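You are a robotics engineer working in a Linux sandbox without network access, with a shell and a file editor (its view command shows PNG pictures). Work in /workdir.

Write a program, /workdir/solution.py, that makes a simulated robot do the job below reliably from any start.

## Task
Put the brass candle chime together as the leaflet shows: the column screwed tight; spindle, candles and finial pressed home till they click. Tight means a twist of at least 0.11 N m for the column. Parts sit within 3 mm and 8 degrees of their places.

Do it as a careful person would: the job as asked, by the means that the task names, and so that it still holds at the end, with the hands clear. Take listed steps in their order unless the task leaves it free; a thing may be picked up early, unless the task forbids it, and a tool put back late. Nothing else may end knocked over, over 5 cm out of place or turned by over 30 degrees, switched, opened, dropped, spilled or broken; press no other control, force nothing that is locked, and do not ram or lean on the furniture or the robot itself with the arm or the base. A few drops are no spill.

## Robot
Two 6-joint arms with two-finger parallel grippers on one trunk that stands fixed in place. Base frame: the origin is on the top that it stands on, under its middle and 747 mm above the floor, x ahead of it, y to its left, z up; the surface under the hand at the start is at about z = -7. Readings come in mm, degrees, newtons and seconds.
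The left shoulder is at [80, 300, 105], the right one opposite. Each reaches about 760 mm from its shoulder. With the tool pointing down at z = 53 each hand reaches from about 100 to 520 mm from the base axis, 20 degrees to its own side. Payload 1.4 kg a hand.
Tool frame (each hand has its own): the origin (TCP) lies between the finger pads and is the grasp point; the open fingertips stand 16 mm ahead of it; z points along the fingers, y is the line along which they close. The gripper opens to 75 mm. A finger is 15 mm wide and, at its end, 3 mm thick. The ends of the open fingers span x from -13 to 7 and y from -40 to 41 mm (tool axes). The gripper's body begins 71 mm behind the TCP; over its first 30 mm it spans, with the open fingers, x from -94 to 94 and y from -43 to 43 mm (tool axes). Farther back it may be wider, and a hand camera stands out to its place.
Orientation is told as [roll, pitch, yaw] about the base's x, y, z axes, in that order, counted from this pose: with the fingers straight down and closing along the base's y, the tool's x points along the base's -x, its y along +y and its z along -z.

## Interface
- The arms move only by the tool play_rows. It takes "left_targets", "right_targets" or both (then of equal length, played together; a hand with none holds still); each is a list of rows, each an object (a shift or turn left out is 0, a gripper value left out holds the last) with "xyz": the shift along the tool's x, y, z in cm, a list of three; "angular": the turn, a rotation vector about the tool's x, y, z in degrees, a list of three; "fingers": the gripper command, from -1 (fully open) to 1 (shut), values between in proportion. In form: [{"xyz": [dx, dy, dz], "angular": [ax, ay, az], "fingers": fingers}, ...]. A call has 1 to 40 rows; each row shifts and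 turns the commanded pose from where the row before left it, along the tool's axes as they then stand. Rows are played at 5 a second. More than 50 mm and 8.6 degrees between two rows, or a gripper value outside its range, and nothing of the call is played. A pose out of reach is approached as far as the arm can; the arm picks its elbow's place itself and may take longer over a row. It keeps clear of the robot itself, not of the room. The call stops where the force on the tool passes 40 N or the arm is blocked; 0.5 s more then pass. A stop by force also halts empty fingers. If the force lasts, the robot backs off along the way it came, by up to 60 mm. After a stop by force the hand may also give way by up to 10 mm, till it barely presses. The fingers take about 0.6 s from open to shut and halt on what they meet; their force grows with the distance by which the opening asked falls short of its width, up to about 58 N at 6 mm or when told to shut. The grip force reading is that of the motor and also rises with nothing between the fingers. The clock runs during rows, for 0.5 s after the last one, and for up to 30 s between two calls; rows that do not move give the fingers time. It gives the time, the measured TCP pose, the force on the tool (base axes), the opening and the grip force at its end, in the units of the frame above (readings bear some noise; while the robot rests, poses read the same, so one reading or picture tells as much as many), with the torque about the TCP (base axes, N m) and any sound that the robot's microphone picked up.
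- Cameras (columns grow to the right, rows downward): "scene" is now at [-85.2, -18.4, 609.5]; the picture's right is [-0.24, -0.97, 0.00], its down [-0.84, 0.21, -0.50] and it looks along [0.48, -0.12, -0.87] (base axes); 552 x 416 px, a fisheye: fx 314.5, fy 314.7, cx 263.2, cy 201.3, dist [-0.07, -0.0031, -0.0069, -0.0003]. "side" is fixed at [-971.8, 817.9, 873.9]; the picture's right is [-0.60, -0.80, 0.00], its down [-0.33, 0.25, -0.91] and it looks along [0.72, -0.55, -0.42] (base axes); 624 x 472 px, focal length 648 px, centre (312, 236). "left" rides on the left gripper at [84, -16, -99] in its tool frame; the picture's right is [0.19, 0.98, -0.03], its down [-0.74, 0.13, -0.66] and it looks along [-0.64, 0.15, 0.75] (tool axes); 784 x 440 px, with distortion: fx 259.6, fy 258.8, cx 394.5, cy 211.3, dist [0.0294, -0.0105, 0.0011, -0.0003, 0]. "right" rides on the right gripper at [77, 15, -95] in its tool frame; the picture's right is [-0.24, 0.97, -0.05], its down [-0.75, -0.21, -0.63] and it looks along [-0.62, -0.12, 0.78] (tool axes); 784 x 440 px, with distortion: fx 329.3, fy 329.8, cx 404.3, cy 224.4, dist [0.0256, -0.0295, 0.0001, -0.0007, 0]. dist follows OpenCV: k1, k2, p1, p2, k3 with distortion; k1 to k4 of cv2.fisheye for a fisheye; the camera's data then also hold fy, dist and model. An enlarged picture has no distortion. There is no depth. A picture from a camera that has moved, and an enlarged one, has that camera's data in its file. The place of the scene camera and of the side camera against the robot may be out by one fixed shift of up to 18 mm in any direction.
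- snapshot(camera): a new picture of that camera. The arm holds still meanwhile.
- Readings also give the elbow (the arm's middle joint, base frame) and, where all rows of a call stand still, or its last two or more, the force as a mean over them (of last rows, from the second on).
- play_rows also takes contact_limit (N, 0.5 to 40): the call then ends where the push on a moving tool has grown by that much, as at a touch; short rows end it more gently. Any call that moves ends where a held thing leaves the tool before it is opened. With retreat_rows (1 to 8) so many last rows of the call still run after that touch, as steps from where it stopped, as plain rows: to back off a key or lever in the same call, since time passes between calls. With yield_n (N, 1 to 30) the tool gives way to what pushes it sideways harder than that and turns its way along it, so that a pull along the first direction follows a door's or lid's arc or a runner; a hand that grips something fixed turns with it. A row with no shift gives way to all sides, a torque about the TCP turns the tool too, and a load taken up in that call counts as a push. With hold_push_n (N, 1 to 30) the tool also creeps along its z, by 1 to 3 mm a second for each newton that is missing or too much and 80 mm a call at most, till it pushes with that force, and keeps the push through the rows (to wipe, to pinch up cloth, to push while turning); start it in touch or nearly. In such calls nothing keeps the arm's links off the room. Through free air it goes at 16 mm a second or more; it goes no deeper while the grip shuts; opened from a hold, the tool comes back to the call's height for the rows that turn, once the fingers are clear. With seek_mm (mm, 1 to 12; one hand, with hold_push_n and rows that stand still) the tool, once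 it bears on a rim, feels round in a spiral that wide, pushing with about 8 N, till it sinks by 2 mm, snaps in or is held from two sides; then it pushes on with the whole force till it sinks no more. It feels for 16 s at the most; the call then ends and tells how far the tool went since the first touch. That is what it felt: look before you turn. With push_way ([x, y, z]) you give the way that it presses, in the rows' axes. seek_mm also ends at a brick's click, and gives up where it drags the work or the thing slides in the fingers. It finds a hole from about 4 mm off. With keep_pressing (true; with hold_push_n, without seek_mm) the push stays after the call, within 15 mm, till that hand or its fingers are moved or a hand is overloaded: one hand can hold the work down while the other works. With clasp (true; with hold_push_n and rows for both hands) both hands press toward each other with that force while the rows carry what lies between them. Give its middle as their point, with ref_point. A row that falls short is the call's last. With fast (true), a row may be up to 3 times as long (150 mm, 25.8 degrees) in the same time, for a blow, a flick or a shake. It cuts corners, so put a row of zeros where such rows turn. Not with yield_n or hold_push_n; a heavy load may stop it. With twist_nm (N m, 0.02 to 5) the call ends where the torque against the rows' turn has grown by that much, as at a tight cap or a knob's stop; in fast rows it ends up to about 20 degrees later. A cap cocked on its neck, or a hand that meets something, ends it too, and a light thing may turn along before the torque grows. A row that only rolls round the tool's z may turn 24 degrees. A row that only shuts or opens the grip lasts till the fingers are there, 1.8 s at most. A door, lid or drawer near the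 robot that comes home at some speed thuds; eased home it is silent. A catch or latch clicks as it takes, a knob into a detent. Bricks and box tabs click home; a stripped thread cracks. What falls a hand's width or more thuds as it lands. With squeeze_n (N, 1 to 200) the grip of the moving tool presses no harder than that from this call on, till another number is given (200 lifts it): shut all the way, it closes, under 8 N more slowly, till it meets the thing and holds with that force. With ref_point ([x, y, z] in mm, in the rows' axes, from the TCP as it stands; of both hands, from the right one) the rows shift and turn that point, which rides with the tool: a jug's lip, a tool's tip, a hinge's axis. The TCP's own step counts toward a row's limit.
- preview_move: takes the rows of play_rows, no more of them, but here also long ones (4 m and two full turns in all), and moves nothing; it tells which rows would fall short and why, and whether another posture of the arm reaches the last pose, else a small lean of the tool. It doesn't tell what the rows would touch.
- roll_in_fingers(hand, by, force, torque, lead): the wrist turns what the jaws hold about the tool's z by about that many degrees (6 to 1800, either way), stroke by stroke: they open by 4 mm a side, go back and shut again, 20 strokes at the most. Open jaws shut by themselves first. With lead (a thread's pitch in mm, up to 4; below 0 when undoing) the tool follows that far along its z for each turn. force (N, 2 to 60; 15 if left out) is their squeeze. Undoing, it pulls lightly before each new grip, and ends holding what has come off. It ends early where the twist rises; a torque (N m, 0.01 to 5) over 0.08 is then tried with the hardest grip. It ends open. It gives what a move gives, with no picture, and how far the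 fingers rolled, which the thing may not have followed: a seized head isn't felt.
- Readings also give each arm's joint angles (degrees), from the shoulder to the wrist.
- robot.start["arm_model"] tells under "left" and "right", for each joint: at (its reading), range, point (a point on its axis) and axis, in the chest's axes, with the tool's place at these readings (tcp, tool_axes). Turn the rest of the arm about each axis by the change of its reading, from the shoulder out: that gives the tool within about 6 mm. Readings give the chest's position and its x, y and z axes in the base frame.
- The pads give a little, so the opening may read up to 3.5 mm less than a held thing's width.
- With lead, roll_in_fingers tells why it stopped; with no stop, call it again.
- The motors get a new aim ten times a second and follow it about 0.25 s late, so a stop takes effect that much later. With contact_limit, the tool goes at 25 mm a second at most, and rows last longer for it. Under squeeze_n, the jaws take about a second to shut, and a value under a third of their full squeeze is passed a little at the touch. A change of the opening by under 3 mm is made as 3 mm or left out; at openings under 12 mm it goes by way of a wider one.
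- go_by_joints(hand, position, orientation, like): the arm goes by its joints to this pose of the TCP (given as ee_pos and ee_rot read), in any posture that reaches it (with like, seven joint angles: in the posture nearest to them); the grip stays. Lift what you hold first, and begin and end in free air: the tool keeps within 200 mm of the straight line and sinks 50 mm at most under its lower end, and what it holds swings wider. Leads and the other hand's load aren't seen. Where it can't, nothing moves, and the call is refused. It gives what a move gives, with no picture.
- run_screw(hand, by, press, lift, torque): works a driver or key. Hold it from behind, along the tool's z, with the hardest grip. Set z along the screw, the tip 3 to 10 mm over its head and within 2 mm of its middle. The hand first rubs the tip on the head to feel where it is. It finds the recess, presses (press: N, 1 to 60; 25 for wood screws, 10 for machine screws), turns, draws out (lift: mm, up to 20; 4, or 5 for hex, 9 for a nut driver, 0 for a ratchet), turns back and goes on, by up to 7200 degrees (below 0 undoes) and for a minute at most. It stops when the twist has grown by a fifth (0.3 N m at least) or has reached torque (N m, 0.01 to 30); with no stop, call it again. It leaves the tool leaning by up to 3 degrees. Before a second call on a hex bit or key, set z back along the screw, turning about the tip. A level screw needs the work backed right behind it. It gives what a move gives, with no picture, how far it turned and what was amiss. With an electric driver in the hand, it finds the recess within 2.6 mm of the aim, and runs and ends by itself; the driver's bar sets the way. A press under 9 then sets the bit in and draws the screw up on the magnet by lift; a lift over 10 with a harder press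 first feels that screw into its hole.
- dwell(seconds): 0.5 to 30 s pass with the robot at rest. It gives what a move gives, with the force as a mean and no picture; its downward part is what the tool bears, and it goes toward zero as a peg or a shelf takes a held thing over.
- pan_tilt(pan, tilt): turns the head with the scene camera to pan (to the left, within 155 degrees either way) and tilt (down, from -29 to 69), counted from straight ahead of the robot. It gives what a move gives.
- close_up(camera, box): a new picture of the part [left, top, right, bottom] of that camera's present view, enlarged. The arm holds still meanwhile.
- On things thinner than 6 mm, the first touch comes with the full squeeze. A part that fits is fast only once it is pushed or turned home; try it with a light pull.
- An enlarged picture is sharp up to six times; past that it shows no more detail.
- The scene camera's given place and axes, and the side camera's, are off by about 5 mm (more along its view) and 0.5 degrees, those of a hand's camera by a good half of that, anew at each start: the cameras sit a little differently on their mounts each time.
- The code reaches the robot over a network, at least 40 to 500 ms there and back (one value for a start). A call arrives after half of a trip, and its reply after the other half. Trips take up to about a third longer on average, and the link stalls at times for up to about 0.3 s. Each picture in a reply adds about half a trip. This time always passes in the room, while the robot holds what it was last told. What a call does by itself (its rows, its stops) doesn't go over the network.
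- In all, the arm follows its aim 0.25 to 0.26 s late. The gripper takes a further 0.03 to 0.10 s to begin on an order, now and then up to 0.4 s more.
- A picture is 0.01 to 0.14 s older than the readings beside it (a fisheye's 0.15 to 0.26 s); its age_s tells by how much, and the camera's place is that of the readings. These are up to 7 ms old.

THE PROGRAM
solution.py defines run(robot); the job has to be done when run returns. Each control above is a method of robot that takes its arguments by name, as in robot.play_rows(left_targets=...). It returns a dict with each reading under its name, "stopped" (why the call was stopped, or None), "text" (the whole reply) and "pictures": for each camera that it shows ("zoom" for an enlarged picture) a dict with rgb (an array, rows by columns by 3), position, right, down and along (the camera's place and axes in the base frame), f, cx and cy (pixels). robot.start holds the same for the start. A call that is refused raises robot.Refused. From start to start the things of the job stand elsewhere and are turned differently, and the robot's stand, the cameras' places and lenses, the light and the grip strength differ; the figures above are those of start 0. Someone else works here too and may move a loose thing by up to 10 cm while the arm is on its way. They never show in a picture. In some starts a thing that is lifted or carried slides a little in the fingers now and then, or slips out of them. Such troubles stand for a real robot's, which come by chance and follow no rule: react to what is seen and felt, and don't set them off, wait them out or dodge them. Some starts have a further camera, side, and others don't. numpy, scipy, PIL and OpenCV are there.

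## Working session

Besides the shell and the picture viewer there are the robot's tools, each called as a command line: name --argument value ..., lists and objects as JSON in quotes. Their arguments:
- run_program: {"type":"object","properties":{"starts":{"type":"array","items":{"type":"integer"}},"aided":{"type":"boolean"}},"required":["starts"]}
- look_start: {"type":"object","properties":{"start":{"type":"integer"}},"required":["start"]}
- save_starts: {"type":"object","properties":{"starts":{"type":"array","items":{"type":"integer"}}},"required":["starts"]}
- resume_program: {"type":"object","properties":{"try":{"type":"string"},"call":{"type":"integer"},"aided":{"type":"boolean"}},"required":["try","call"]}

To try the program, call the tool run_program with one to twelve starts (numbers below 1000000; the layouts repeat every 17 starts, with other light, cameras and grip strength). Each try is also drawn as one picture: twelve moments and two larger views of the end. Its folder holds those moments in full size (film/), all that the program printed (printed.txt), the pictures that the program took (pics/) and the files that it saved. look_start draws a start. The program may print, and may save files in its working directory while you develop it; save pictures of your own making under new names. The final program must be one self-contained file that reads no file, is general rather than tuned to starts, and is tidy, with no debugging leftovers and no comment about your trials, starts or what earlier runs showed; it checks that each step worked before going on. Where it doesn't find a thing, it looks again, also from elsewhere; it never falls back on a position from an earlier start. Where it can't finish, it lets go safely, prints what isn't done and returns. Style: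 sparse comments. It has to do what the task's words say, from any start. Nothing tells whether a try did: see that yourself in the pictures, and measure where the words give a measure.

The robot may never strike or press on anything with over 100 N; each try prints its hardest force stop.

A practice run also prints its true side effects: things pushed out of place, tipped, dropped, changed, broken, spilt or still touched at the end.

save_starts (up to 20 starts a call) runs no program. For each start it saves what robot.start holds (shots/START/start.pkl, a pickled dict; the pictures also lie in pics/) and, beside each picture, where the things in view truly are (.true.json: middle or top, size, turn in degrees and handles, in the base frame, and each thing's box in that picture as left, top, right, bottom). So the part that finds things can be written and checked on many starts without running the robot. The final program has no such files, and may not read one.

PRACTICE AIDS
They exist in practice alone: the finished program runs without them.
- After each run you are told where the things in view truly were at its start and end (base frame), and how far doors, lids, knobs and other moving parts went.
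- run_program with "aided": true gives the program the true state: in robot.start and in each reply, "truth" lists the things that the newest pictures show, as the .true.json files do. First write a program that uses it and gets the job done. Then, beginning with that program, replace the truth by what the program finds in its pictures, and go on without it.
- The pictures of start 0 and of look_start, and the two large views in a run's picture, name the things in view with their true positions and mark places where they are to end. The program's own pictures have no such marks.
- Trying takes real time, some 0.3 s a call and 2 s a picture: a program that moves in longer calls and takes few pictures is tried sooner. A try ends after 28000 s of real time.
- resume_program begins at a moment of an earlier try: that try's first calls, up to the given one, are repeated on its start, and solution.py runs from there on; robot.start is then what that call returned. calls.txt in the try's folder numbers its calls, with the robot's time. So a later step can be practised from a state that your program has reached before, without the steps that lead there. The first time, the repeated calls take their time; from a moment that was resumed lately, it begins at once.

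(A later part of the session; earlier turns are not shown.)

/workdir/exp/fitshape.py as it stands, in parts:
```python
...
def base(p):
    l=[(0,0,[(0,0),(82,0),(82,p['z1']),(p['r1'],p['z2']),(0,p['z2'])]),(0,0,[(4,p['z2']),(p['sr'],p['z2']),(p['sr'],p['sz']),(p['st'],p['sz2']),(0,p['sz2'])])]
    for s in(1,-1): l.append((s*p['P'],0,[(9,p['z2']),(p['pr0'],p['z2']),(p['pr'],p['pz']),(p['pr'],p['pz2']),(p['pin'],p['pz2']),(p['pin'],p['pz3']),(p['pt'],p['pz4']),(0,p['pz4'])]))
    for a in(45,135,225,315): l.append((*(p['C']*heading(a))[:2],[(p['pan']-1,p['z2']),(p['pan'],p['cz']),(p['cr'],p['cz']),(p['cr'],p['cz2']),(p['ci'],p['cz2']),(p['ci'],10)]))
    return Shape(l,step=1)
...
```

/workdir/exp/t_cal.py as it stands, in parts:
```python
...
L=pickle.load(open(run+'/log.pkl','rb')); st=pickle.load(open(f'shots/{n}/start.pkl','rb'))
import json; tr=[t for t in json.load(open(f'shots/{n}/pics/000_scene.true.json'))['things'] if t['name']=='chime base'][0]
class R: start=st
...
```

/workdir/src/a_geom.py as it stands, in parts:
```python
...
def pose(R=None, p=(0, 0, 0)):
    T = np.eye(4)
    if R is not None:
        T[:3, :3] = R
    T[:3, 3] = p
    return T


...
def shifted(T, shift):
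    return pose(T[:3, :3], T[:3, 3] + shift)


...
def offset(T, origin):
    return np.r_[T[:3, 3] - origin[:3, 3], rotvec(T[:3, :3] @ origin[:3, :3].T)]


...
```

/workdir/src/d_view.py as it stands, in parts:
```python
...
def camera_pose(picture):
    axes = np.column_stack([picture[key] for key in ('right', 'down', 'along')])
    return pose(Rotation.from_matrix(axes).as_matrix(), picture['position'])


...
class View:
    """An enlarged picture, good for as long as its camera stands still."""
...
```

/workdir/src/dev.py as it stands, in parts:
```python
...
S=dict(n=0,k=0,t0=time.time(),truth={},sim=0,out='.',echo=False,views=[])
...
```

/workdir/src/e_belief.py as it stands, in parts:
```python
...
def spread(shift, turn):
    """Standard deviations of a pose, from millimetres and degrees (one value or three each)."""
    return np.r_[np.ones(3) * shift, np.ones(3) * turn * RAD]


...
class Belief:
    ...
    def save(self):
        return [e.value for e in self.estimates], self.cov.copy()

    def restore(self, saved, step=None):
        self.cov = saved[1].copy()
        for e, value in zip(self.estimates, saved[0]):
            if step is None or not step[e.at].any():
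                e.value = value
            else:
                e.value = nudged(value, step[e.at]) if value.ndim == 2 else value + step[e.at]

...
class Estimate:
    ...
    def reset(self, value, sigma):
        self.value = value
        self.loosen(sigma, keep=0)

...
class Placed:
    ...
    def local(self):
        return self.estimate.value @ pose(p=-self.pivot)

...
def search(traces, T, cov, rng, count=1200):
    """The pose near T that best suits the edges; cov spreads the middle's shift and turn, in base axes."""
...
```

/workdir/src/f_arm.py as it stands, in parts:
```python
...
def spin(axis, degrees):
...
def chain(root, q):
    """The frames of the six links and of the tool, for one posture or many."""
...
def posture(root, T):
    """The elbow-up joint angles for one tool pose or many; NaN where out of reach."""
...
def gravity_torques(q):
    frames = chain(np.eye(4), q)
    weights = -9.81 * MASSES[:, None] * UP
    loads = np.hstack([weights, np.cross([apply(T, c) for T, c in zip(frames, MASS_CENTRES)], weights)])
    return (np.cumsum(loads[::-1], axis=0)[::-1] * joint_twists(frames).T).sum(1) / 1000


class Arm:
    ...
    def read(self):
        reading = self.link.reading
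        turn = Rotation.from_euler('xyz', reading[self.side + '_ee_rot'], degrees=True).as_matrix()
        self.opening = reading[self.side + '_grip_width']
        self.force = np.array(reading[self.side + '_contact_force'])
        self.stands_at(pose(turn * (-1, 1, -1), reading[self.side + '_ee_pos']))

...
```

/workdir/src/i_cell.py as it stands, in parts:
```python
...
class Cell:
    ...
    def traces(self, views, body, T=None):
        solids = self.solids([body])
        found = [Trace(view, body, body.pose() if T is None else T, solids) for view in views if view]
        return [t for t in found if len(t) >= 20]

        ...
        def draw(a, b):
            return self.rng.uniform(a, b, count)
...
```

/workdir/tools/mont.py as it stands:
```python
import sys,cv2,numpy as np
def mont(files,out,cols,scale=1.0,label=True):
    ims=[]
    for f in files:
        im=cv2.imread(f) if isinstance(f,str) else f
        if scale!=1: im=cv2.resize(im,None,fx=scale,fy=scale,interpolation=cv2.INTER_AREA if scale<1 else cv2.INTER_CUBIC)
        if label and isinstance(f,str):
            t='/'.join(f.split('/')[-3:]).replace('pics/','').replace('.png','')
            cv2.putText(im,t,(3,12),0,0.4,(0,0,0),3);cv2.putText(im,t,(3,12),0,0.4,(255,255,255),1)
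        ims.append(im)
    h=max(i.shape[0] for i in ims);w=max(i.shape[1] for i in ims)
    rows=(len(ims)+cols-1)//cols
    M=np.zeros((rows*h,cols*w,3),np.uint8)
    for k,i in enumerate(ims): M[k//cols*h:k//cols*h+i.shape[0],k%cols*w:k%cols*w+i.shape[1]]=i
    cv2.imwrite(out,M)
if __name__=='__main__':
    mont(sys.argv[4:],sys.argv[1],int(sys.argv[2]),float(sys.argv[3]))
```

```bash
cd /workdir && cat > tools/rec.py <<'E'
"""load a recorded run"""
import pickle,glob,cv2,json,os,sys
def load(run,pics=True):
    f=open(run+'/replies.pkl','rb');L=[]
    while True:
        try: L.append(pickle.load(f))
        except Exception: break
    files=sorted(glob.glob(run+'/pics/*.png'),key=lambda s:(int(os.path.basename(s).split('_')[0]),s))
    for n,name,k,r in L:
        for c,p in r.get('pictures',{}).items():
            m=[x for x in files if x.endswith('_'+c+'.png')]
            if m: p['file']=m[0]; files.remove(m[0])
    return L
def full(r):
    r=dict(r)
    if 'pictures' in r: r['pictures']={c:dict(p,rgb=cv2.imread(p['file'])[...,::-1]) for c,p in r['pictures'].items()}
    return r
class End(BaseException): pass
class Replay:
    class Refused(Exception): pass
    def __init__(s,run): s.L=load(run); s.start=full(s.L[0][3]); s.i=0
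    def __getattr__(s,name):
        if name.startswith('_'): raise AttributeError(name)
        def f(**k):
            s.i+=1
            if 'dev' in sys.modules: sys.modules['dev'].S['n']=s.i
            if s.i>=len(s.L) or s.L[s.i][1]!=name: raise End(f'diverged at {s.i}: {name}')
            r=s.L[s.i][3]
            if 'refused' in r: raise s.Refused(r['refused'])
            return full(r)
        return f
E
cat > /tmp/t.py <<'E'
import sys; sys.path[:0]=['/workdir/src','/workdir/tools']
from i_cell import *; import rec
R=rec.Replay('runs/008_start17'); c=Cell(R)
for n,name,k,r in R.L[3:]:
    if 'left_ee_pos' in r:
        c.link.reading=r
        for a in c.arms: a.read()
    if name=='close_up' and k['camera']!='scene':
        a=c.arms[k['camera']=='right'];p=r['pictures']['zoom']
        print(n,k['camera'],'left_ee_pos' in r,offset(camera_pose(p),a.reported@a.camera.local())/spread(1,1),a.q,np.array(r[a.side+'_joint angles']) if 'left_ee_pos' in r else np.array(c.link.reading[a.side+'_joint angles']),np.array(k['box']).round(),p['f'],p['cx'],p['cy'])
E
python3 /tmp/t.py
```

```text
10 left False [-0.08  0.16  0.25 -0.02 -0.07  0.02] [ 80.   -10.54   0.14  71.6   -0.    -0.17] [-80.  -10.6   0.   90.2  71.5  90.    0.2] [259. 129. 475. 227.] 1065.9 397.6 361.9
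11 right False [ 0.11 -0.47 -0.01  0.09 -0.05  0.03] [-79.73 -10.7   -0.28  71.38  -0.18   0.15] [-79.8 -10.8   0.   89.8  71.3  90.1   0.1] [307. 138. 497. 203.] 988.4 384.8 405.2
14 left False [ 0.1   0.09 -0.01 -0.08 -0.08 -0.01] [-16.65  -1.15  17.33  59.9  -53.85 -90.26] [ 16.7  -1.1   0.  107.4  59.8  36.1  90.3] [287.   0. 483. 199.] 655.5 354.5 483.6
17 left False [ 0.1   0.1  -0.01  0.05 -0.11  0.1 ] [-84.61 -29.16  56.29  -9.27  32.19 107.36] [  84.6  -29.1    0.   146.3   -9.3  122.1 -107.3] [ 66.  20. 323. 240.] 590.4 740.5 395.8
19 left False [-0.26 -0.09  0.24  0.1  -0.18  0.04] [-73.18  50.22 -58.41  84.27  22.53  71.93] [ 73.2  50.1   0.   31.9  84.1 112.6 -71.9] [ 75.   0. 348. 245.] 531.9 674.3 392.3
21 left False [ 0.08  0.01  0.16  0.06 -0.02 -0.02] [ -90.37   12.69   -4.16   51.28   54.33 -105.43] [ 90.4  12.7   0.   85.8  51.3 144.3 105.4] [443.   0. 686. 197.] 659.9 -44.8 486.6
23 left False [-0.33 -0.06  0.02 -0.01 -0.08 -0.05] [-69.81 -24.7   71.48 -37.22  13.69 -89.45] [ 69.8 -24.6   0.  161.5 -37.4 103.7  89.5] [422.  62. 648. 263.] 646.3 26.7 340.3
25 left False [ 0.16 -0.1  -0.16  0.07 -0.13  0.1 ] [-34.89  15.44   7.5   26.07 -54.93 114.13] [  34.9   15.5    0.    97.5   26.    35.1 -114.1] [ 19.   0. 295. 220.] 590.8 811.2 435.7
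29 right False [ 0.06  0.06 -0.44  0.19 -0.08  0.06] [-40.96  -4.43  22.82  81.54  53.92  56.12] [-41.   -4.5   0.  112.9  81.4  36.   56.2] [195.   0. 380. 213.] 490.2 625.3 447.2
32 right False [-0.02 -0.12 -0.44  0.14 -0.18  0.01] [ 109.42  -46.43   33.01   78.4   -56.61 -109.52] [ 109.5  -46.4    0.   123.1   78.4  146.7 -109.4] [416. 117. 558. 250.] 791.9 105.3 328.9
35 right False [ 0.75 -0.24  0.1   0.15  0.02 -0.01] [ 51.8  -36.99  50.29  29.02 -29.15  95.26] [ 51.8 -37.1   0.  140.4  29.  119.2  95.3] [ 53.  27. 368. 310.] 369.5 627.5 295.0
37 right False [-0.06  0.37 -0.37 -0.02 -0.12 -0.06] [  21.27  -10.6    -7.37   81.02    3.68 -113.79] [  21.3  -10.6    0.    82.7   81.    86.3 -113.8] [433.  70. 584. 211.] 740.3 53.6 454.4
39 right False [ 0.09  0.19 -0.18  0.02 -0.02  0.13] [29.9   6.82 -5.89 79.49 20.16 42.68] [29.9  6.8  0.  84.1 79.4 69.9 42.6] [192.  51. 374. 221.] 614.9 695.1 427.5
41 right False [ 0.45 -0.15 -0.38 -0.05 -0.09 -0.02] [ 70.31  20.39   0.26  75.39 -50.49 -26.24] [ 70.3  20.4   0.   90.3  75.3 140.5 -26.3] [469.   0. 750. 243.] 429.3 54.8 393.6
43 right False [ 0.04  0.4  -0.09  0.07 -0.14 -0.09] [ 52.1  -70.84  51.34  47.83 -27.04 -76.23] [ 52.3 -70.9   0.  141.4  47.8 117.2 -76.1] [442.  96. 620. 246.] 701.2 5.2 353.3
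46 right False [ 0.49 -0.07 -0.02  0.06 -0.05  0.17] [-16.44 -80.61  72.42  30.76  47.68  93.03] [-16.5 -80.6   0.  162.4  30.7  42.3  93. ] [ 84.  51. 321. 270.] 477.7 789.3 333.1
48 right False [ 0.23 -0.02 -0.33 -0.02 -0.01 -0.01] [-12.03 -50.11  42.45  58.56  26.46 -59.65] [-12.1 -50.1   0.  132.5  58.5  63.4 -59.8] [441.   6. 642. 198.] 541.9 67.3 482.8
```

```bash
cd /workdir && cat > exp/t_batch.py <<'E'
import sys; sys.path[:0]=['/workdir/src','/workdir/tools']
from i_cell import *; import rec,pickle
from mont import mont
from scipy.optimize import least_squares
run=sys.argv[1]
R=rec.Replay(run); c=Cell(R); P=pickle.load(open(run+'/pano.pkl','rb'))
tb=[t for t in P['truth'] if t['name']=='chime base'][0]; B0=pose(rot(UP*tb['yaw']*RAD),np.array(tb['centre'])-50*UP)
ims=[];obs=[]
for n,name,k,r in R.L[3:]:
    if 'left_ee_pos' in r:
        c.link.reading=r
        for a in c.arms: a.read()
    if name=='close_up' and k['camera']!='scene' and n>12:
        a=c.arms[k['camera']=='right'];p=rec.full(r)['pictures']['zoom']
        v=View(a.camera,p['rgb'],p['f'],(p['cx']-.5,p['cy']-.5))
        best=None
        sv=c.belief.save()
        for tr in range(12):
            c.belief.restore(sv)
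            T0=shifted(B0,c.rng.normal(0,40*(tr>1),3)*[1,1,0])
            t=c.traces([v],c.base,T0)
            if not t: continue
            T,s=search(t,T0,np.diag(spread(18,4)**2),c.rng,5000)
            c.belief.cov[:]=0; c.base.put(T,spread(30,8)); t=c.traces([v],c.base); fit(c.belief,t); t=c.traces([v],c.base); c.base.put(c.base.pose(),spread(30,8));fit(c.belief,t)
            if best is None or t[0].support>best[0]: best=t[0].support,c.base.pose(),c.belief.cov[c.base.estimate.at,c.base.estimate.at].copy(),dev.draw(t)[0]
            if best[0]>0.7: break
        c.belief.restore(sv)
        print(n,a.side,'%.2f'%best[0],offset(best[1],B0)/spread(1,1),a.q); ims.append(best[3])
        obs.append(dict(side=a.side,q=a.q,cam=camera_pose(p),rep=a.reported,M=inv(a.camera.pose())@best[1],cov=best[2]))
mont(ims,'v/m.jpg',4,0.5); pickle.dump((obs,B0),open('/tmp/obs.pkl','wb'))
E
python3 exp/t_batch.py runs/008_start17
```

```text
14 left 0.82 [-11.31   3.5    8.1   -1.1    2.81  -1.35] [-16.65  -1.15  17.33  59.9  -53.85 -90.26]
17 left 0.82 [  2.54  20.13 -21.21   4.15   0.53  -2.44] [-84.61 -29.16  56.29  -9.27  32.19 107.36]
19 left 0.77 [-2.54 25.05 -0.89  3.    4.09 -1.66] [-73.18  50.22 -58.41  84.27  22.53  71.93]
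21 left 0.75 [ -0.19  27.27 -10.94   4.65   2.    -1.47] [ -90.37   12.69   -4.16   51.28   54.33 -105.43]
23 left 0.71 [  1.69  15.31 -20.47   3.86   0.46  -1.7 ] [-69.81 -24.7   71.48 -37.22  13.69 -89.45]
25 left 0.77 [-5.26 16.83 -2.37  0.01  2.84 -2.04] [-34.89  15.44   7.5   26.07 -54.93 114.13]
29 right 0.80 [-15.98 -19.29 -16.44  -3.58   0.31   0.03] [-40.96  -4.43  22.82  81.54  53.92  56.12]
32 right 0.79 [-20.2   40.21  16.48   7.07   1.97  -1.37] [ 109.42  -46.43   33.01   78.4   -56.61 -109.52]
35 right 0.81 [-8.51 22.65 16.89  5.16 -2.63 -1.75] [ 51.8  -36.99  50.29  29.02 -29.15  95.26]
37 right 0.85 [21.96 11.31 12.16  1.55 -3.56 -2.08] [  21.27  -10.6    -7.37   81.02    3.68 -113.79]
39 right 0.86 [ 3.65  8.43  2.    1.02 -3.3  -1.52] [29.9   6.82 -5.89 79.49 20.16 42.68]
41 right 0.86 [-8.7  30.67  0.38  6.09 -2.83 -0.29] [ 70.31  20.39   0.26  75.39 -50.49 -26.24]
43 right 0.78 [ 7.   17.03 32.3   5.14 -2.04 -2.09] [ 52.1  -70.84  51.34  47.83 -27.04 -76.23]
46 right 0.71 [-1.87 -3.98 13.35  0.24 -2.55 -1.4 ] [-16.44 -80.61  72.42  30.76  47.68  93.03]
48 right 0.75 [  8.82 -14.19  13.16  -0.9   -2.83  -1.86] [-12.03 -50.11  42.45  58.56  26.46 -59.65]
```

```bash
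cd /workdir && cat > /tmp/t.py <<'E'
import sys; sys.path[:0]=['/workdir/src','/workdir/tools']
from i_cell import *; import rec,pickle
from scipy.optimize import least_squares
R=rec.Replay('runs/008_start17'); c=Cell(R); obs,B0=pickle.load(open('/tmp/obs.pkl','rb'))
c.base.put(B0,spread(1,(.01,.01,.5)))
for a in c.arms: a.bias.reset(np.zeros(6),[2,2,2,4,4,4])
sv=c.belief.save(); sig=np.sqrt(sv[1].diagonal())
idx=np.r_[tuple(e.at for a in c.arms for e in (a.root,a.bias,a.flex,a.camera.estimate))+(c.base.estimate.at,)]
def res(x,pr=False):
    st=np.zeros(len(sig)); st[idx]=x*sig[idx]; c.belief.restore(sv,st); out=[x]
    for o in obs:
        a=c.arms[o['side']=='right']; a.q=o['q'];a.torques=gravity_torques(a.q);a.cached=None
        e=offset(a.camera.pose()@o['M']@pose(p=20*UP),c.base.pose()@pose(p=20*UP))
        if pr: print(o['side'],e/spread(1,1),o['q'],a.torques)
        out.append(e/spread(.7,.2))
    return np.concatenate(out)
s=least_squares(res,np.zeros(len(idx)));res(s.x,1)
for a in c.arms: print(offset(a.root.value,a.mount)/spread(1,1),a.bias.value,a.flex.value,s.x[np.isin(idx,np.r_[a.camera.estimate.at])])
print(offset(c.base.pose(),B0)/spread(1,1))
E
python3 /tmp/t.py
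```

```text
left [-0.87 -0.39 -0.53 -0.04  0.07 -0.19] [-16.65  -1.15  17.33  59.9  -53.85 -90.26] [0.   5.31 5.48 0.57 0.55 0.01]
left [-0.74 -0.89 -0.48 -0.06 -0.07 -0.13] [-84.61 -29.16  56.29  -9.27  32.19 107.36] [ 0.    2.35  6.37  1.55 -0.12 -0.04]
left [ 0.96  0.26  0.58 -0.01  0.16  0.24] [-73.18  50.22 -58.41  84.27  22.53  71.93] [ 0.   11.42  5.08  0.62 -0.29 -0.02]
left [-0.92 -0.45  0.2   0.   -0.08 -0.04] [ -90.37   12.69   -4.16   51.28   54.33 -105.43] [ 0.    7.62  5.81  0.95 -0.45  0.03]
left [ 1.29  0.01  0.37  0.07 -0.21  0.  ] [-69.81 -24.7   71.48 -37.22  13.69 -89.45] [ 0.    2.46  5.91  1.68 -0.02  0.05]
left [ 0.48  1.29 -0.32 -0.05  0.13  0.05] [-34.89  15.44   7.5   26.07 -54.93 114.13] [ 0.    8.21  6.01  1.14  0.39 -0.04]
right [-1.78 -2.67 -1.31 -0.3   0.11  0.02] [-40.96  -4.43  22.82  81.54  53.92  56.12] [ 0.    4.25  4.89 -0.01 -0.55 -0.01]
right [ 5.11 -0.04 -1.44 -0.36 -0.   -0.3 ] [ 109.42  -46.43   33.01   78.4   -56.61 -109.52] [ 0.   -0.91  5.06  0.81  0.53  0.01]
right [-3.44  0.62  0.22 -0.08  0.    0.05] [ 51.8  -36.99  50.29  29.02 -29.15  95.26] [ 0.    1.3   6.26  1.36  0.19 -0.04]
right [-1.05  2.11  0.35  0.37  0.2  -0.09] [  21.27  -10.6    -7.37   81.02    3.68 -113.79] [0.   3.53 5.05 1.   0.   0.02]
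right [-2.96  0.49 -0.9  -0.09 -0.03 -0.19] [29.9   6.82 -5.89 79.49 20.16 42.68] [ 0.    6.19  5.21  0.49 -0.26 -0.02]
right [-3.92  1.88 -1.02  0.29  0.2   0.02] [ 70.31  20.39   0.26  75.39 -50.49 -26.24] [0.   7.83 4.95 0.06 0.52 0.03]
right [ 5.22 -1.44  0.12 -0.36  0.05 -0.04] [ 52.1  -70.84  51.34  47.83 -27.04 -76.23] [ 0.   -2.32  5.48  1.5   0.16  0.04]
right [ 1.65 -0.41  0.91  0.32 -0.22  0.22] [-16.44 -80.61  72.42  30.76  47.68  93.03] [ 0.   -2.27  5.87  1.41 -0.2  -0.04]
right [-0.11 -0.91  3.67  0.14 -0.27  0.14] [-12.03 -50.11  42.45  58.56  26.46 -59.65] [ 0.   -0.65  5.68  1.2  -0.2   0.02]
[-1.69  1.32  1.43 -0.06 -1.02 -0.04] [-1.91  0.27  0.09 -3.33  2.2  -1.96] [-0.    0.04  0.05  0.29  0.47  0.27] [-0.61  0.37  0.9  -0.09  0.69 -0.12]
[10.4   2.96 -4.88 -0.59 -1.21 -0.05] [-2.13  0.95 -0.53  4.57  2.06 -1.92] [-0.    0.03  0.06  0.28  0.32  0.3 ] [-0.64  0.78  1.04  0.1  -0.4  -0.29]
[-2.18 -1.07  0.86 -0.    0.   -1.47]
```

```bash
cd /workdir && cat > /tmp/t.py <<'E'
import sys; sys.path[:0]=['/workdir/src','/workdir/tools']
from i_cell import *; import rec,pickle
from scipy.optimize import least_squares
R=rec.Replay('runs/008_start17'); c=Cell(R); obs,B0=pickle.load(open('/tmp/obs.pkl','rb'))
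c.base.put(B0,spread(1,(.01,.01,.5)))
for a in c.arms: a.bias.reset(np.zeros(6),[2,2,2,4,4,4]); a.root.reset(a.mount,spread(5,(1,1.3,.01)))
sv=c.belief.save(); sig=np.sqrt(sv[1].diagonal())
idx=np.r_[tuple(e.at for a in c.arms for e in (a.root,a.bias,a.flex,a.camera.estimate))+(c.base.estimate.at,)]
for mode in ('lash','scale','both'):
  def res(x,pr=False):
    st=np.zeros(len(sig)); st[idx]=x[:len(idx)]*sig[idx]; c.belief.restore(sv,st); out=[x]; ex=x[len(idx):].reshape(2,2,6)
    for o in obs:
        k=int(o['side']=='right');a=c.arms[k]; a.q=o['q']*(1+0.01*ex[k,1]*(mode!='lash'));a.torques=gravity_torques(a.q);a.cached=None
        a.LASH=Arm.LASH+0.4*ex[k,0]*(mode!='scale')
        e=offset(a.camera.pose()@o['M']@pose(p=20*UP),c.base.pose()@pose(p=20*UP))
        if pr: print(o['side'],e/spread(1,1))
        out.append(e/spread(.7,.2))
    return np.concatenate(out)
  s=least_squares(res,np.zeros(len(idx)+24));print(mode,s.cost);res(s.x,mode=='lash')
  for a in c.arms: print(offset(a.root.value,a.mount)/spread(1,1),a.bias.value,a.flex.value,s.x[:len(idx)][np.isin(idx,np.r_[a.camera.estimate.at])])
  print(offset(c.base.pose(),B0)/spread(1,1)); print(s.x[len(idx):].reshape(4,6))
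E
python3 /tmp/t.py
```

```text
lash 169.4705414369469
left [-0.85 -0.35 -0.41 -0.02  0.08 -0.19]
left [-0.6  -0.66 -0.31  0.05 -0.11 -0.07]
left [1.05 0.18 0.28 0.07 0.11 0.21]
left [-0.94 -0.52  0.16 -0.08 -0.01  0.05]
left [ 1.27  0.06  0.43  0.03 -0.06  0.05]
left [ 0.19  1.29 -0.18 -0.06  0.02 -0.11]
right [-2.27 -2.11 -0.48 -0.23  0.2   0.01]
right [ 5.2  -0.45 -1.96 -0.48  0.05 -0.29]
right [-3.    1.    0.6   0.01 -0.06  0.12]
right [-0.76  2.15  0.45  0.41  0.07 -0.07]
right [-2.3   0.37 -0.99 -0.03 -0.16 -0.16]
right [-3.48  2.49 -1.21  0.38  0.26 -0.02]
right [ 4.91 -1.85 -0.17 -0.41  0.11  0.  ]
right [ 1.42 -0.43  0.58  0.24 -0.21  0.21]
right [ 0.   -1.19  3.34  0.09 -0.22  0.13]
[-6.03 -0.18  1.2   0.16 -0.94 -0.  ] [-1.17  0.24 -0.03 -3.3   2.17 -1.96] [0.   0.04 0.05 0.29 0.5  0.3 ] [-0.72  0.42  0.88 -0.09  0.69 -0.13]
[14.73  1.29 -7.36 -0.61 -1.2  -0.  ] [-1.43  0.99 -0.99  5.18  2.1  -1.97] [0.   0.04 0.06 0.28 0.29 0.31] [-0.63  0.73  1.06  0.1  -0.39 -0.27]
[-0.35 -0.04  0.25 -0.    0.   -0.68]
[[-0.    0.02 -0.   -0.08 -0.32 -0.39]
 [-0.   -0.   -0.   -0.   -0.   -0.  ]
 [-0.   -0.31 -0.1  -0.64  0.1   0.07]
 [ 0.    0.    0.    0.    0.    0.  ]]
scale 164.44171445219973
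[-6.04 -0.08  1.32  0.41 -0.74 -0.  ] [-0.92 -0.19  0.03 -3.22  2.25 -1.91] [0.   0.04 0.05 0.27 0.52 0.29] [-0.66  0.43  1.08 -0.16  0.77 -0.14]
[13.62  0.49 -5.86 -0.65 -1.17 -0.  ] [-1.39  1.02 -1.21  4.81  2.02 -1.84] [0.   0.04 0.05 0.24 0.42 0.3 ] [-0.72  0.79  1.63  0.05 -0.38 -0.29]
[-0.3  -0.02  0.18 -0.    0.   -0.69]
[[ 0.    0.    0.    0.    0.    0.  ]
 [ 0.48  0.15 -0.01 -0.15  0.66  0.12]
 [ 0.   -0.   -0.   -0.    0.   -0.  ]
 [ 0.25  0.18  0.93  0.31  0.21 -0.05]]
both 149.03382142823358
[-6.12 -0.12  1.51  0.39 -0.76 -0.  ] [-0.9  -0.16  0.08 -3.23  2.26 -1.92] [-0.    0.04  0.05  0.27  0.52  0.3 ] [-0.65  0.43  1.09 -0.17  0.81 -0.14]
[12.49  0.14 -5.66 -0.73 -0.95 -0.  ] [-1.5   0.94 -1.32  5.08  2.06 -1.99] [-0.    0.04  0.05  0.25  0.43  0.3 ] [-0.84  0.83  1.93 -0.02 -0.46 -0.31]
[-0.25 -0.    0.17 -0.    0.   -0.68]
[[ 0.   -0.02  0.01 -0.08  0.33 -0.35]
 [ 0.47  0.13 -0.03 -0.15  0.91  0.01]
 [ 0.   -0.18 -0.13 -0.81  1.2  -0.6 ]
 [ 0.28  0.11  0.91  0.29  1.58 -0.24]]
```

View /workdir/v/m.jpg

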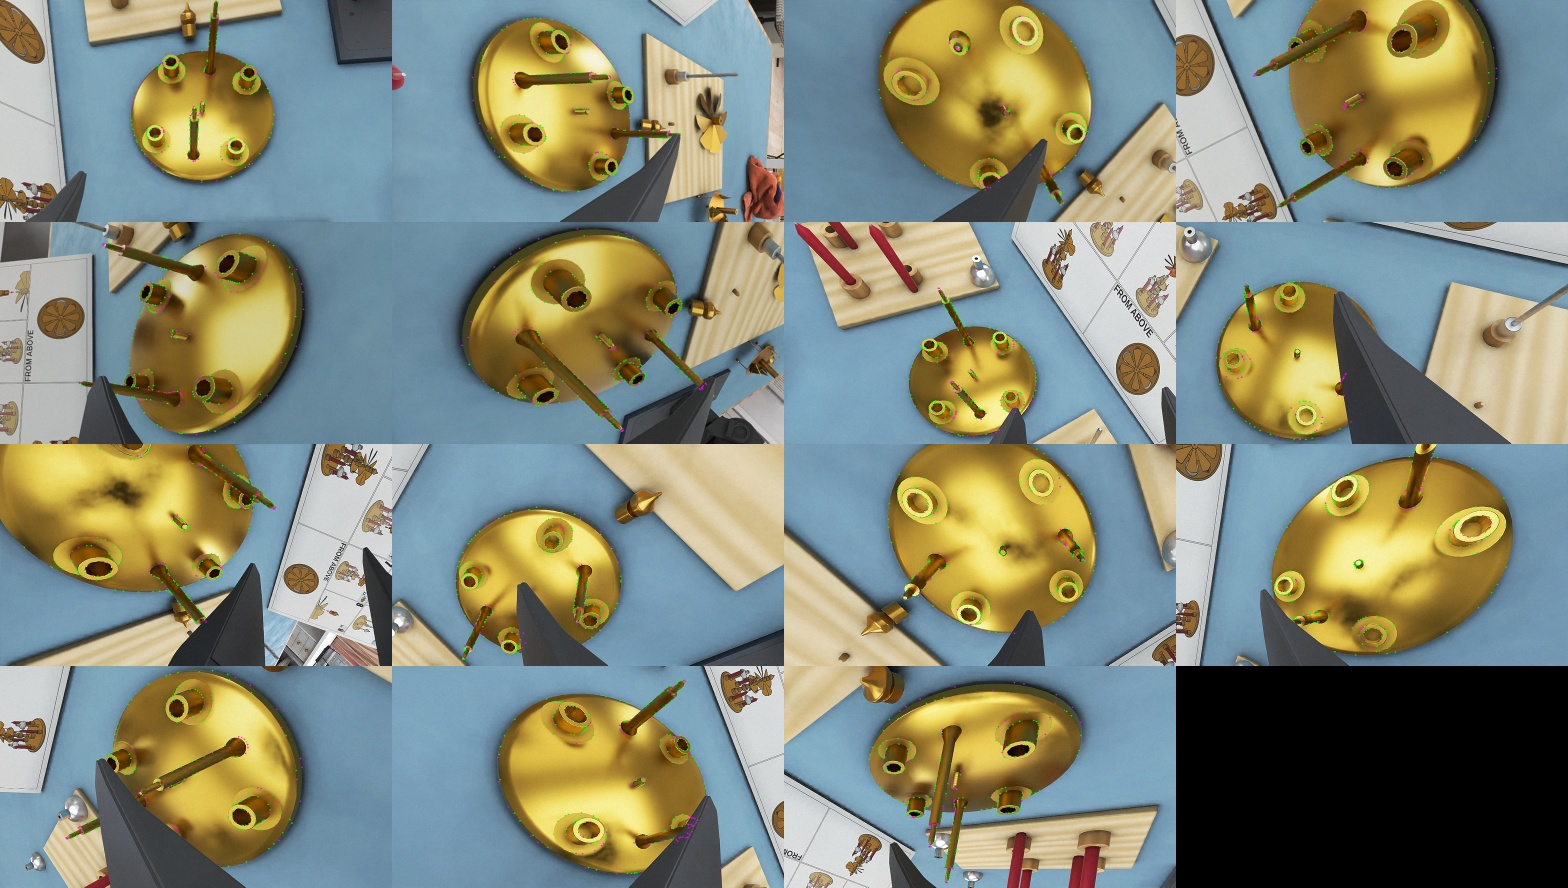

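```bash
cd /workdir && cat > /tmp/t.py <<'E'
import sys; sys.path[:0]=['/workdir/src','/workdir/tools']
from i_cell import *; import rec,pickle
from scipy.optimize import least_squares
R=rec.Replay('runs/008_start17'); c=Cell(R); obs,B0=pickle.load(open('/tmp/obs.pkl','rb'))
c.base.put(B0,spread(1,(.01,.01,.5)))
for a in c.arms: a.bias.reset(np.zeros(6),[2,2,2,4,4,4]); a.root.reset(a.mount,spread(5,(1,1.3,.01)))
sv=c.belief.save(); sig=np.sqrt(sv[1].diagonal())
idx=np.r_[tuple(e.at for a in c.arms for e in (a.root,a.bias,a.camera.estimate))+(c.base.estimate.at,)]
J0=list(JOINTS)
for o in obs: o['tq']=gravity_torques(o['q'])
for link in range(1,6):
  def res(x,pr=False):
    st=np.zeros(len(sig)); st[idx]=x[:len(idx)]*sig[idx]; c.belief.restore(sv,st); out=[x]; ex=x[len(idx):].reshape(2,3)*10
    for o in obs:
        k=int(o['side']=='right');a=c.arms[k]; a.q=o['q'];a.torques=o['tq'];a.cached=None
        JOINTS[:]=J0; JOINTS[link]=(J0[link][0]+ex[k],J0[link][1])
        e=offset(a.camera.pose()@o['M']@pose(p=20*UP),c.base.pose()@pose(p=20*UP))
        if pr: print(o['side'],e/spread(1,1))
        out.append(e/spread(.7,.2))
    return np.concatenate(out)
  s=least_squares(res,np.zeros(len(idx)+6));print(link,s.cost,s.x[len(idx):]*10);res(s.x,s.cost<60)
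  for a in c.arms: print('  ',offset(a.root.value,a.mount)/spread(1,1),a.bias.value,s.x[:len(idx)][np.isin(idx,np.r_[a.camera.estimate.at])])
E
python3 /tmp/t.py
```

```text
1 172.71118230659496 [-2.04 -0.96  0.41  0.69  0.97 -7.03]
   [-4.42 -1.54  0.02  0.   -1.06 -0.  ] [-1.16  0.48 -0.14 -3.28  2.21 -2.03] [-0.65  0.4   0.65 -0.11  0.68 -0.13]
   [15.26  1.13 -1.43 -0.47 -1.27 -0.  ] [-1.34  0.92 -0.99  5.18  2.   -1.96] [-0.59  0.7   0.88  0.18 -0.34 -0.26]
2 167.3965032514543 [ 0.52 -1.04  1.38  2.03  1.02  2.76]
   [-5.28  0.4  -0.72  0.02 -1.05 -0.  ] [-1.16  0.13  0.03 -3.11  2.2  -2.02] [-0.61  0.36  1.13 -0.1   0.69 -0.12]
   [14.63  0.17 -5.31 -0.53 -1.24 -0.  ] [-1.28  0.61  0.24  4.18  1.96 -1.86] [-0.69  0.77  1.48  0.08 -0.37 -0.28]
3 174.3359584525949 [-0.22 -1.11 -2.17 -1.25  0.94  4.31]
   [-4.75 -0.67  1.01 -0.03 -1.06 -0.  ] [-1.16  0.34 -0.36 -2.88  2.22 -2.01] [-0.61  0.39  0.82 -0.1   0.68 -0.13]
   [15.83  1.24 -7.56 -0.49 -1.26 -0.  ] [-1.34  0.97  0.19  3.92  2.   -1.94] [-0.59  0.72  0.76  0.15 -0.35 -0.27]
4 168.28461644385035 [-2.74 -0.49  0.09 -2.28  0.88 -1.24]
   [-5.81  0.21 -1.01  0.04 -0.96 -0.  ] [-1.2   0.58 -0.48 -3.12  2.25 -1.95] [-0.61  0.45  1.22 -0.1   0.69 -0.15]
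   [15.46  1.03 -5.96 -0.53 -1.22 -0.  ] [-1.32  1.13 -0.37  4.25  1.97 -1.87] [-0.68  0.8   1.06  0.1  -0.36 -0.29]
5 172.6530586636842 [ 2.91 -2.44  1.41  1.91 -0.84 -2.13]
   [-5.34  0.34 -0.34 -0.19 -0.79 -0.  ] [-1.19  0.11  0.17 -3.17  2.46 -1.78] [-0.58  0.32  0.09 -0.11  0.74 -0.11]
   [15.82  1.81 -6.41 -0.65 -1.3  -0.  ] [-1.3   1.24 -0.87  4.66  2.14 -1.81] [-0.62  0.81  0.06  0.12 -0.37 -0.29]
```

```bash
cd /workdir && cat > /tmp/t.py <<'E'
import sys; sys.path[:0]=['/workdir/src','/workdir/tools']
from i_cell import *; import rec,pickle
from scipy.optimize import least_squares
R=rec.Replay('runs/008_start17'); c=Cell(R); obs,B0=pickle.load(open('/tmp/obs.pkl','rb'))
a=c.arms[1]; obs=[o for o in obs if o['side']=='right']; eye=a.camera.local()
for o in obs: o['tq']=gravity_torques(o['q']); o['qq']=posture(a.mount,o['cam']@inv(eye))
pq=np.array([-80,-10,0,72,0,0])
for o in obs: o['dir']=np.sign(o['q']-pq); pq=o['q']
def P(x): return pose(rot(x[3:]*RAD),x[:3])
def run(mode,j):
  def res(x,pr=False):
    out=[x]; ex=x[24:]
    for o in obs:
        q=o['qq']+x[:6]*4+a.flex.value*o['tq']+a.LASH*np.tanh(o['tq']/.03); M=o['M'].copy()
        if mode=='sin': q[j]+=ex[0]*np.sin(q[j]*RAD)+ex[1]*np.cos(q[j]*RAD)
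        if mode=='sin2': q[j]+=ex[0]*np.sin(2*q[j]*RAD)+ex[1]*np.cos(2*q[j]*RAD)
        if mode=='dir': q[j]+=ex[0]*o['dir'][j]
        if mode=='flex': q[j]+=ex[0]*o['tq'][j]*.3+ex[1]*np.sign(o['tq'][j])
        if mode=='f': M[:3,3]*=1+.02*ex[[0,0,1]]
        T=a.mount@P(x[6:12]*[10,10,10,2,2,.01])
        for k,(sh,ax) in enumerate(JOINTS):
            T=T@pose(p=sh)
            if mode=='rot' and k==j: T=T@pose(rot(ex*RAD*2))
            T=T@spin(ax,q[k])
        e=offset(T@FLANGE@eye@P(x[12:18]*[4,4,4,.5,.5,.5])@M@pose(p=20*UP),B0@P(x[18:24]*[1,1,1,.01,.01,.5])@pose(p=20*UP))
        if pr: print(e/spread(1,1))
        out.append(e/spread(.7,.2))
    return np.concatenate(out)
  s=least_squares(res,np.zeros(27));print(mode,j,round(s.cost,1),s.x[24:],s.x[:6]*4,s.x[6:12]*[10,10,10,2,2,0],s.x[23]*.5);res(s.x,s.cost<40)
run('f',0)
for m in('sin','sin2','dir','flex','rot'):
    for j in range(6): run(m,j)
E
python3 /tmp/t.py
```

```text
f 0 135.9 [-0.1 -1.   0. ] [-0.9   0.76 -0.77  5.    2.14 -1.98] [16.91  0.44 -8.23 -0.62 -1.17 -0.  ] -0.10519573697848059
sin 0 139.0 [-0.33 -0.82  0.  ] [-0.22  0.88 -1.08  5.28  2.13 -1.94] [17.63  0.07 -8.91 -0.61 -1.25 -0.  ] -0.12434133408057385
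sin 1 150.6 [-0.11 -0.33  0.  ] [-0.81  1.19 -0.86  4.95  2.08 -1.88] [16.81 -0.54 -7.27 -0.62 -1.25 -0.  ] -0.11472901908605171
sin 2 146.8 [ 0.19 -0.47  0.  ] [-0.76  1.   -0.66  4.99  2.06 -1.82] [15.8  -1.3  -6.13 -0.67 -1.24 -0.  ] -0.11494357216762922
sin 3 148.3 [1.09 0.95 0.  ] [-0.75  0.86 -0.75  3.67  2.06 -1.8 ] [17.23 -0.62 -6.94 -0.65 -1.28 -0.  ] -0.11945740863311874
sin 4 140.6 [ 0.18 -1.21  0.  ] [-0.83  0.83 -0.53  4.73  2.92 -2.02] [16.83  0.4  -6.7  -0.49 -1.07 -0.  ] -0.1059336310793476
sin 5 152.3 [-0.07 -0.14  0.  ] [-0.79  0.94 -0.82  5.01  2.07 -1.83] [17.63 -0.19 -7.96 -0.62 -1.28 -0.  ] -0.11793736950760451
sin2 0 143.0 [-0.25 -0.2   0.  ] [-0.8   0.91 -0.99  5.16  2.14 -1.95] [17.42 -0.04 -8.41 -0.61 -1.24 -0.  ] -0.11485118743889257
sin2 1 150.8 [-0.02 -0.18  0.  ] [-0.8   1.02 -0.87  4.97  2.07 -1.88] [16.85 -0.53 -7.34 -0.61 -1.24 -0.  ] -0.11496742476068907
sin2 2 146.9 [ 0.01 -0.27  0.  ] [-0.76  0.99 -0.83  4.97  2.06 -1.82] [15.87 -1.24 -6.1  -0.66 -1.24 -0.  ] -0.11496614737995926
sin2 3 146.7 [ 0.69 -0.26  0.  ] [-0.76  0.87 -0.76  4.47  2.08 -1.8 ] [17.16 -0.68 -6.85 -0.65 -1.29 -0.  ] -0.11933562522772842
sin2 4 142.0 [ 0.02 -0.39  0.  ] [-0.86  0.91 -0.75  4.95  2.11 -2.04] [16.93  0.53 -7.43 -0.43 -1.17 -0.  ] -0.10513295819724226
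sin2 5 148.6 [ 0.08 -0.34  0.  ] [-0.78  0.92 -0.87  5.04  2.08 -1.99] [17.67 -0.27 -8.33 -0.66 -1.3  -0.  ] -0.11907212752345221
dir 0 153.4 [0. 0. 0.] [-0.81  0.91 -0.8   4.98  2.08 -1.89] [17.48 -0.13 -7.82 -0.61 -1.25 -0.  ] -0.11587818201783538
dir 1 153.0 [0.05 0.   0.  ] [-0.82  0.87 -0.79  4.99  2.09 -1.89] [17.69 -0.03 -8.   -0.62 -1.26 -0.  ] -0.11635818229994396
dir 2 145.4 [-0.18  0.    0.  ] [-0.85  0.91 -0.5   4.82  2.18 -1.88] [17.98 -0.19 -7.49 -0.67 -1.34 -0.  ] -0.11933076698205752
dir 3 151.2 [0.09 0.   0.  ] [-0.87  0.91 -0.83  5.02  2.15 -1.93] [17.63 -0.13 -8.09 -0.65 -1.25 -0.  ] -0.11602853566606268
dir 4 151.1 [0.09 0.   0.  ] [-0.8   0.89 -0.71  4.88  2.05 -1.86] [17.43 -0.27 -7.44 -0.64 -1.23 -0.  ] -0.11691402241259899
dir 5 153.3 [-0.03  0.    0.  ] [-0.81  0.92 -0.8   4.98  2.08 -1.89] [17.51 -0.13 -7.82 -0.61 -1.25 -0.  ] -0.1161318356589026
flex 0 153.4 [0. 0. 0.] [-0.81  0.91 -0.8   4.97  2.08 -1.89] [17.48 -0.13 -7.81 -0.61 -1.25 -0.  ] -0.11585931396275351
flex 1 151.4 [-0.08 -0.04  0.  ] [-0.81  1.03 -0.86  4.96  2.09 -1.88] [16.89 -0.49 -7.37 -0.62 -1.24 -0.  ] -0.11473327581374222
flex 2 151.1 [ 0.54 -0.1   0.  ] [-0.78  0.91 -1.59  4.98  2.06 -1.85] [17.14 -0.42 -7.34 -0.63 -1.25 -0.  ] -0.1164432267879694
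flex 3 150.3 [ 0.58 -0.17  0.  ] [-0.84  0.85 -0.76  4.92  2.11 -1.92] [17.12 -0.42 -7.15 -0.67 -1.21 -0.  ] -0.1153364662712811
flex 4 148.7 [-1.52 -0.03  0.  ] [-0.77  0.78 -0.5   4.66  2.06 -1.84] [17.28 -0.37 -6.8  -0.71 -1.09 -0.  ] -0.11721571024229391
flex 5 153.3 [0.03 0.03 0.  ] [-0.81  0.92 -0.8   4.98  2.08 -1.89] [17.51 -0.13 -7.82 -0.61 -1.25 -0.  ] -0.11611332872526517
rot 0 153.2 [-0.15 -0.31 -0.08] [-0.65  0.91 -0.8   4.97  2.08 -1.89] [17.48 -0.13 -7.81 -0.3  -0.62 -0.  ] -0.11828774283136953
rot 1 138.9 [-0.26  0.1  -0.24] [-0.47  0.78 -0.76  4.93  2.4  -1.92] [17.57 -0.62 -7.57 -0.4  -1.19 -0.  ] -0.1262190821273054
rot 2 137.5 [ 0.31 -0.1  -0.02] [-0.84  0.95 -0.84  5.16  1.43 -1.93] [17.46 -1.06 -8.21 -0.57 -1.2  -0.  ] -0.12360709082689889
rot 3 146.1 [0.1  0.5  0.22] [-1.15  0.84 -0.77  3.97  1.94 -1.84] [17.36  0.05 -7.66 -0.7  -1.25 -0.  ] -0.10796731456902878
rot 4 146.6 [-0.15 -0.28  0.22] [-1.02  1.   -0.78  5.38  1.76 -1.77] [17.39  0.11 -7.24 -0.67 -1.25 -0.  ] -0.1097856583408686
rot 5 153.3 [-0.19  0.01  0.21] [-0.81  0.92 -0.8   4.96  1.67 -1.51] [17.48 -0.13 -7.81 -0.61 -1.25 -0.  ] -0.11579836262339042
```

```bash
cd /workdir && cat > /tmp/t2.py <<'E'
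import sys; sys.path[:0]=['/workdir/src','/workdir/tools']
import rec
L=rec.load('runs/008_start17')
for n,name,k,r in L:
    if 'pictures' in r and r['pictures']: print(n,[(t['centre'],t['yaw']) for t in r.get('truth',[]) if t['name']=='chime base'],end='; ')
print(); import pprint; pprint.pprint(L[0][3]['arm_model'],width=250)
print(L[0][3]['text'][:1500])
E
python3 /tmp/t2.py
```

```text
0 [([267.0, -133.0, 43.0], 76.0)]; 2 [([267.0, -133.0, 43.0], 76.0)]; 5 [([267.0, -133.0, 43.0], 76.0)]; 6 [([267.0, -133.0, 43.0], 76.0)]; 7 [([267.0, -133.0, 43.0], 76.0)]; 8 [([267.0, -133.0, 43.0], 76.0)]; 9 [([267.0, -133.0, 43.0], 76.0)]; 10 [([267.0, -133.0, 43.0], 76.0)]; 11 [([267.0, -133.0, 43.0], 76.0)]; 12 [([267.0, -133.0, 43.0], 76.0)]; 14 [([267.0, -133.0, 43.0], 76.0)]; 17 [([267.0, -133.0, 43.0], 76.0)]; 19 [([267.0, -133.0, 43.0], 76.0)]; 21 [([267.0, -133.0, 43.0], 76.0)]; 23 [([267.0, -133.0, 43.0], 76.0)]; 25 [([267.0, -133.0, 43.0], 76.0)]; 29 [([267.0, -133.0, 43.0], 76.0)]; 32 [([267.0, -133.0, 43.0], 76.0)]; 35 [([267.0, -133.0, 43.0], 76.0)]; 37 [([267.0, -133.0, 43.0], 76.0)]; 39 [([267.0, -133.0, 43.0], 76.0)]; 41 [([267.0, -133.0, 43.0], 76.0)]; 43 [([267.0, -133.0, 43.0], 76.0)]; 46 [([267.0, -133.0, 43.0], 76.0)]; 48 [([267.0, -133.0, 43.0], 76.0)]; 
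{'left': {'at': [0.36, 25.5, 0.0, 78.15, 78.64, 89.84, 0.45],
          'axis': [[0.0, 0.0, -1.0], [0.0063, 1.0, 0.0], [0.0, 0.0, 0.0], [0.0063, 1.0, 0.0], [0.0063, 1.0, 0.0], [0.9992, -0.0063, -0.0399], [0.0399, 0.0025, 0.9992]],
          'point': [[60.0, 300.0, -40.9], [80.0, 299.8, 0.0], [80.0, 299.8, 0.0], [193.6, 299.1, 238.3], [445.9, 297.5, 238.8], [482.4, 297.3, 163.3], [441.5, 297.5, 129.6]],
          'range': [[-148.0, 173.0], [-88.0, 118.0], [0.0, 0.0], [2.0, 175.0], [-88.0, 88.0], [2.0, 178.0], [-118.0, 118.0]],
          'slides': [False, False, False, False, False, False, False],
          'tcp': [392.3, 297.1, 0.5],
          'tool_axes': [[-0.9992, -0.0016, 0.0399], [-0.0017, 1.0, -0.0025], [-0.0399, -0.0025, -0.9992]]},
 'right': {'at': [0.4, 25.93, 0.0, 74.08, 81.16, 89.68, 0.51],
           'axis': [[0.0, 0.0, 1.0], [-0.0071, 1.0, 0.0], [0.0, 0.0, 0.0], [-0.0071, 1.0, 0.0], [-0.0071, 1.0, 0.0], [-0.9998, -0.007, 0.0202], [-0.0203, 0.0054, -0.9998]],
           'point': [[60.0, -300.0, -40.9], [80.0, -299.8, 0.0], [80.0, -299.8, 0.0], [195.4, -299.0, 237.5], [447.1, -297.2, 254.0], [485.1, -297.0, 179.2], [444.9, -297.1, 144.7]],
           'range': [[-148.0, 173.0], [-88.0, 118.0], [0.0, 0.0], [2.0, 175.0], [-88.0, 88.0], [2.0, 178.0], [-118.0, 118.0]],
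           'slides': [False, False, False, False, False, False, False],
           'tcp': [398.3, -296.3, 14.6],
           'tool_axes': [[-0.9998, 0.0018, 0.0203], [0.0019, 1.0, 0.0054], [-0.0203, 0.0054, -0.9998]]}}
time_s: 0.0
left_ee_pos: [392.3, 297.2, 105.6]
left_ee_rot: [-0.1, 2.3, 0.1]
left_contact_force: [0.4, -0.1, 0.1]
left_moment: [0.03, -0.01, -0.03]
left_grip_width: 75.2
left_finger_force: 0.0
left_joint angles: [0.4, 25.5, 0.0, 78.2, 78.6, 89.8, 0.5]
left_elbow: [194.1, 298.9, 342.8]
right_ee_pos: [398.4, -296.1, 119.3]
right_ee_rot: [0.3, 1.2, -0.1]
right_contact_force: [0.2, -0.7, -0.4]
right_moment: [-0.01, -0.01, -0.02]
right_grip_width: 75.2
right_finger_force: 0.1
right_joint angles: [0.4, 25.9, 0.0, 74.1, 81.2, 89.7, 0.5]
right_elbow: [195.1, -298.9, 342.1]
chest position: [0.0, -0.0, 104.8]
chest axes: [[1.0, 0.0, 0.0], [0.0, 1.0, 0.0], [0.0, 0.0, 1.0]]
head pan, tilt: [-34.2, 58.5]
```

```bash
cd /workdir && cat > /tmp/t.py <<'E'
import sys; sys.path[:0]=['/workdir/src','/workdir/tools']
from i_cell import *; import rec,pickle
from scipy.optimize import least_squares
R=rec.Replay('runs/008_start17'); c=Cell(R); OBS,B0=pickle.load(open('/tmp/obs.pkl','rb'))
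def P(x): return pose(rot(x[3:]*RAD),x[:3])
for a in c.arms:
  obs=[o for o in OBS if o['side']==a.side]; eye=a.camera.local()
  for o in obs: o['tq']=gravity_torques(o['q']); o['qq']=posture(a.mount,o['cam']@inv(eye))
  def res(x,pr=False):
    out=[x]
    for o in obs:
        q=o['qq']+x[:6]*[2,.01,.01,4,4,4]+a.flex.value*o['tq']+a.LASH*np.tanh(o['tq']/.03); M=o['M'].copy()
        T=chain(a.mount@P(x[6:12]*[0,0,0,2,2,.01]),q)[-1]; E=eye@P(x[12:18]*[0,0,0,.5,.5,.5])
        true=B0@inv(E@M); e=offset(true,T)
        if pr: print('rot res',e[3:]/RAD,'true-read',offset(true,o['rep'])[:3],'model-read',offset(T,o['rep'])[:3],'at',o['rep'][:3,3],'sd',np.sqrt(o['cov'].diagonal()[3:]).max()/RAD)
        out.append(e[3:]/RAD/.1)
    return np.concatenate(out)
  s=least_squares(res,np.zeros(18));print(round(s.cost,1),s.x[:6]*[2,.01,.01,4,4,4],s.x[9:12]*2,s.x[15:]*.5);res(s.x,1)
E
python3 /tmp/t.py
```

```text
8.9 [-0.56 -0.   -0.   -3.04  2.33 -1.91] [-0.03 -0.79 -0.  ] [0.19 0.09 0.03]
rot res [-0.05 -0.01  0.24] true-read [-4.35 -5.92 -6.86] model-read [ 6.47 -2.21 -4.53] at [301.3  60.6 225.6] sd 0.1703038019317312
rot res [ 0.06 -0.01  0.04] true-read [-10.33  -4.04   6.98] model-read [-0.01  2.8   6.68] at [214.  -10.8 230.5] sd 0.136407704199151
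rot res [-0.   -0.12 -0.17] true-read [ -9.5  -14.92  -1.59] model-read [ 1.45 -8.19  2.91] at [ 301.1 -143.7  159.4] sd 0.08613074683777414
rot res [-0.    0.03  0.06] true-read [ -7.68 -10.34   3.88] model-read [-1.12 -7.67  6.77] at [ 167.5 -143.3  213.6] sd 0.11641442300816514
rot res [ 0.    0.16 -0.07] true-read [-6.08 -3.84  8.26] model-read [ 2.11  0.17 10.24] at [182.3 -42.5 165.9] sd 0.1114398406396312
rot res [-0.01 -0.06 -0.11] true-read [ -6.68 -10.69   1.61] model-read [ 6.29 -3.18  0.59] at [393.7 -70.5 178. ] sd 0.09321427830117769
44.0 [-0.72  0.    0.    5.    1.91 -2.08] [-0.48 -1.1  -0.  ] [-0.15  0.   -0.05]
rot res [ 0.23 -0.27 -0.17] true-read [14.11  5.35  3.44] model-read [-10.57   7.32  11.15] at [ 315.  -314.9  211.6] sd 0.20812840608729224
rot res [0.11 0.13 0.22] true-read [ 11.3  -8.3 -19. ] model-read [ -1.1   -7.58 -12.69] at [ 172.  -131.4  289.6] sd 0.1753010706810748
rot res [-0.09 -0.08 -0.01] true-read [ 12.73 -10.37 -24.66] model-read [-13.1  -12.05 -19.76] at [275.4 -95.4 158.7] sd 0.11335359055883469
rot res [-0.25 -0.12  0.13] true-read [ -2.29  -1.42 -18.73] model-read [-21.34  -2.59  -9.57] at [ 361.2 -214.4  288.8] sd 0.16376650325358313
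rot res [0.16 0.01 0.  ] true-read [ 5.55 -5.48 -7.02] model-read [-19.61  -9.56   1.77] at [279.3 -75.5 200.8] sd 0.1120099850061951
rot res [-0.19 -0.24 -0.06] true-read [ 15.61 -14.42 -11.43] model-read [ -5.26 -15.66   0.69] at [295.5 -59.5 162.3] sd 0.13878022900456358
rot res [0.28 0.15 0.2 ] true-read [  4.13  -0.39 -24.11] model-read [ -8.81  -3.85 -15.73] at [ 244.9 -247.5  224.4] sd 0.1474448982195327
rot res [-0.29  0.23 -0.25] true-read [ 11.06   4.12 -15.31] model-read [ -9.15   4.11 -12.34] at [ 233.7 -192.2  185.4] sd 0.16244139952372352
rot res [ 0.03  0.2  -0.07] true-read [  1.67  10.9  -17.89] model-read [-19.     6.48  -9.26] at [ 250.5 -299.6  166.1] sd 0.10589352231908211
```

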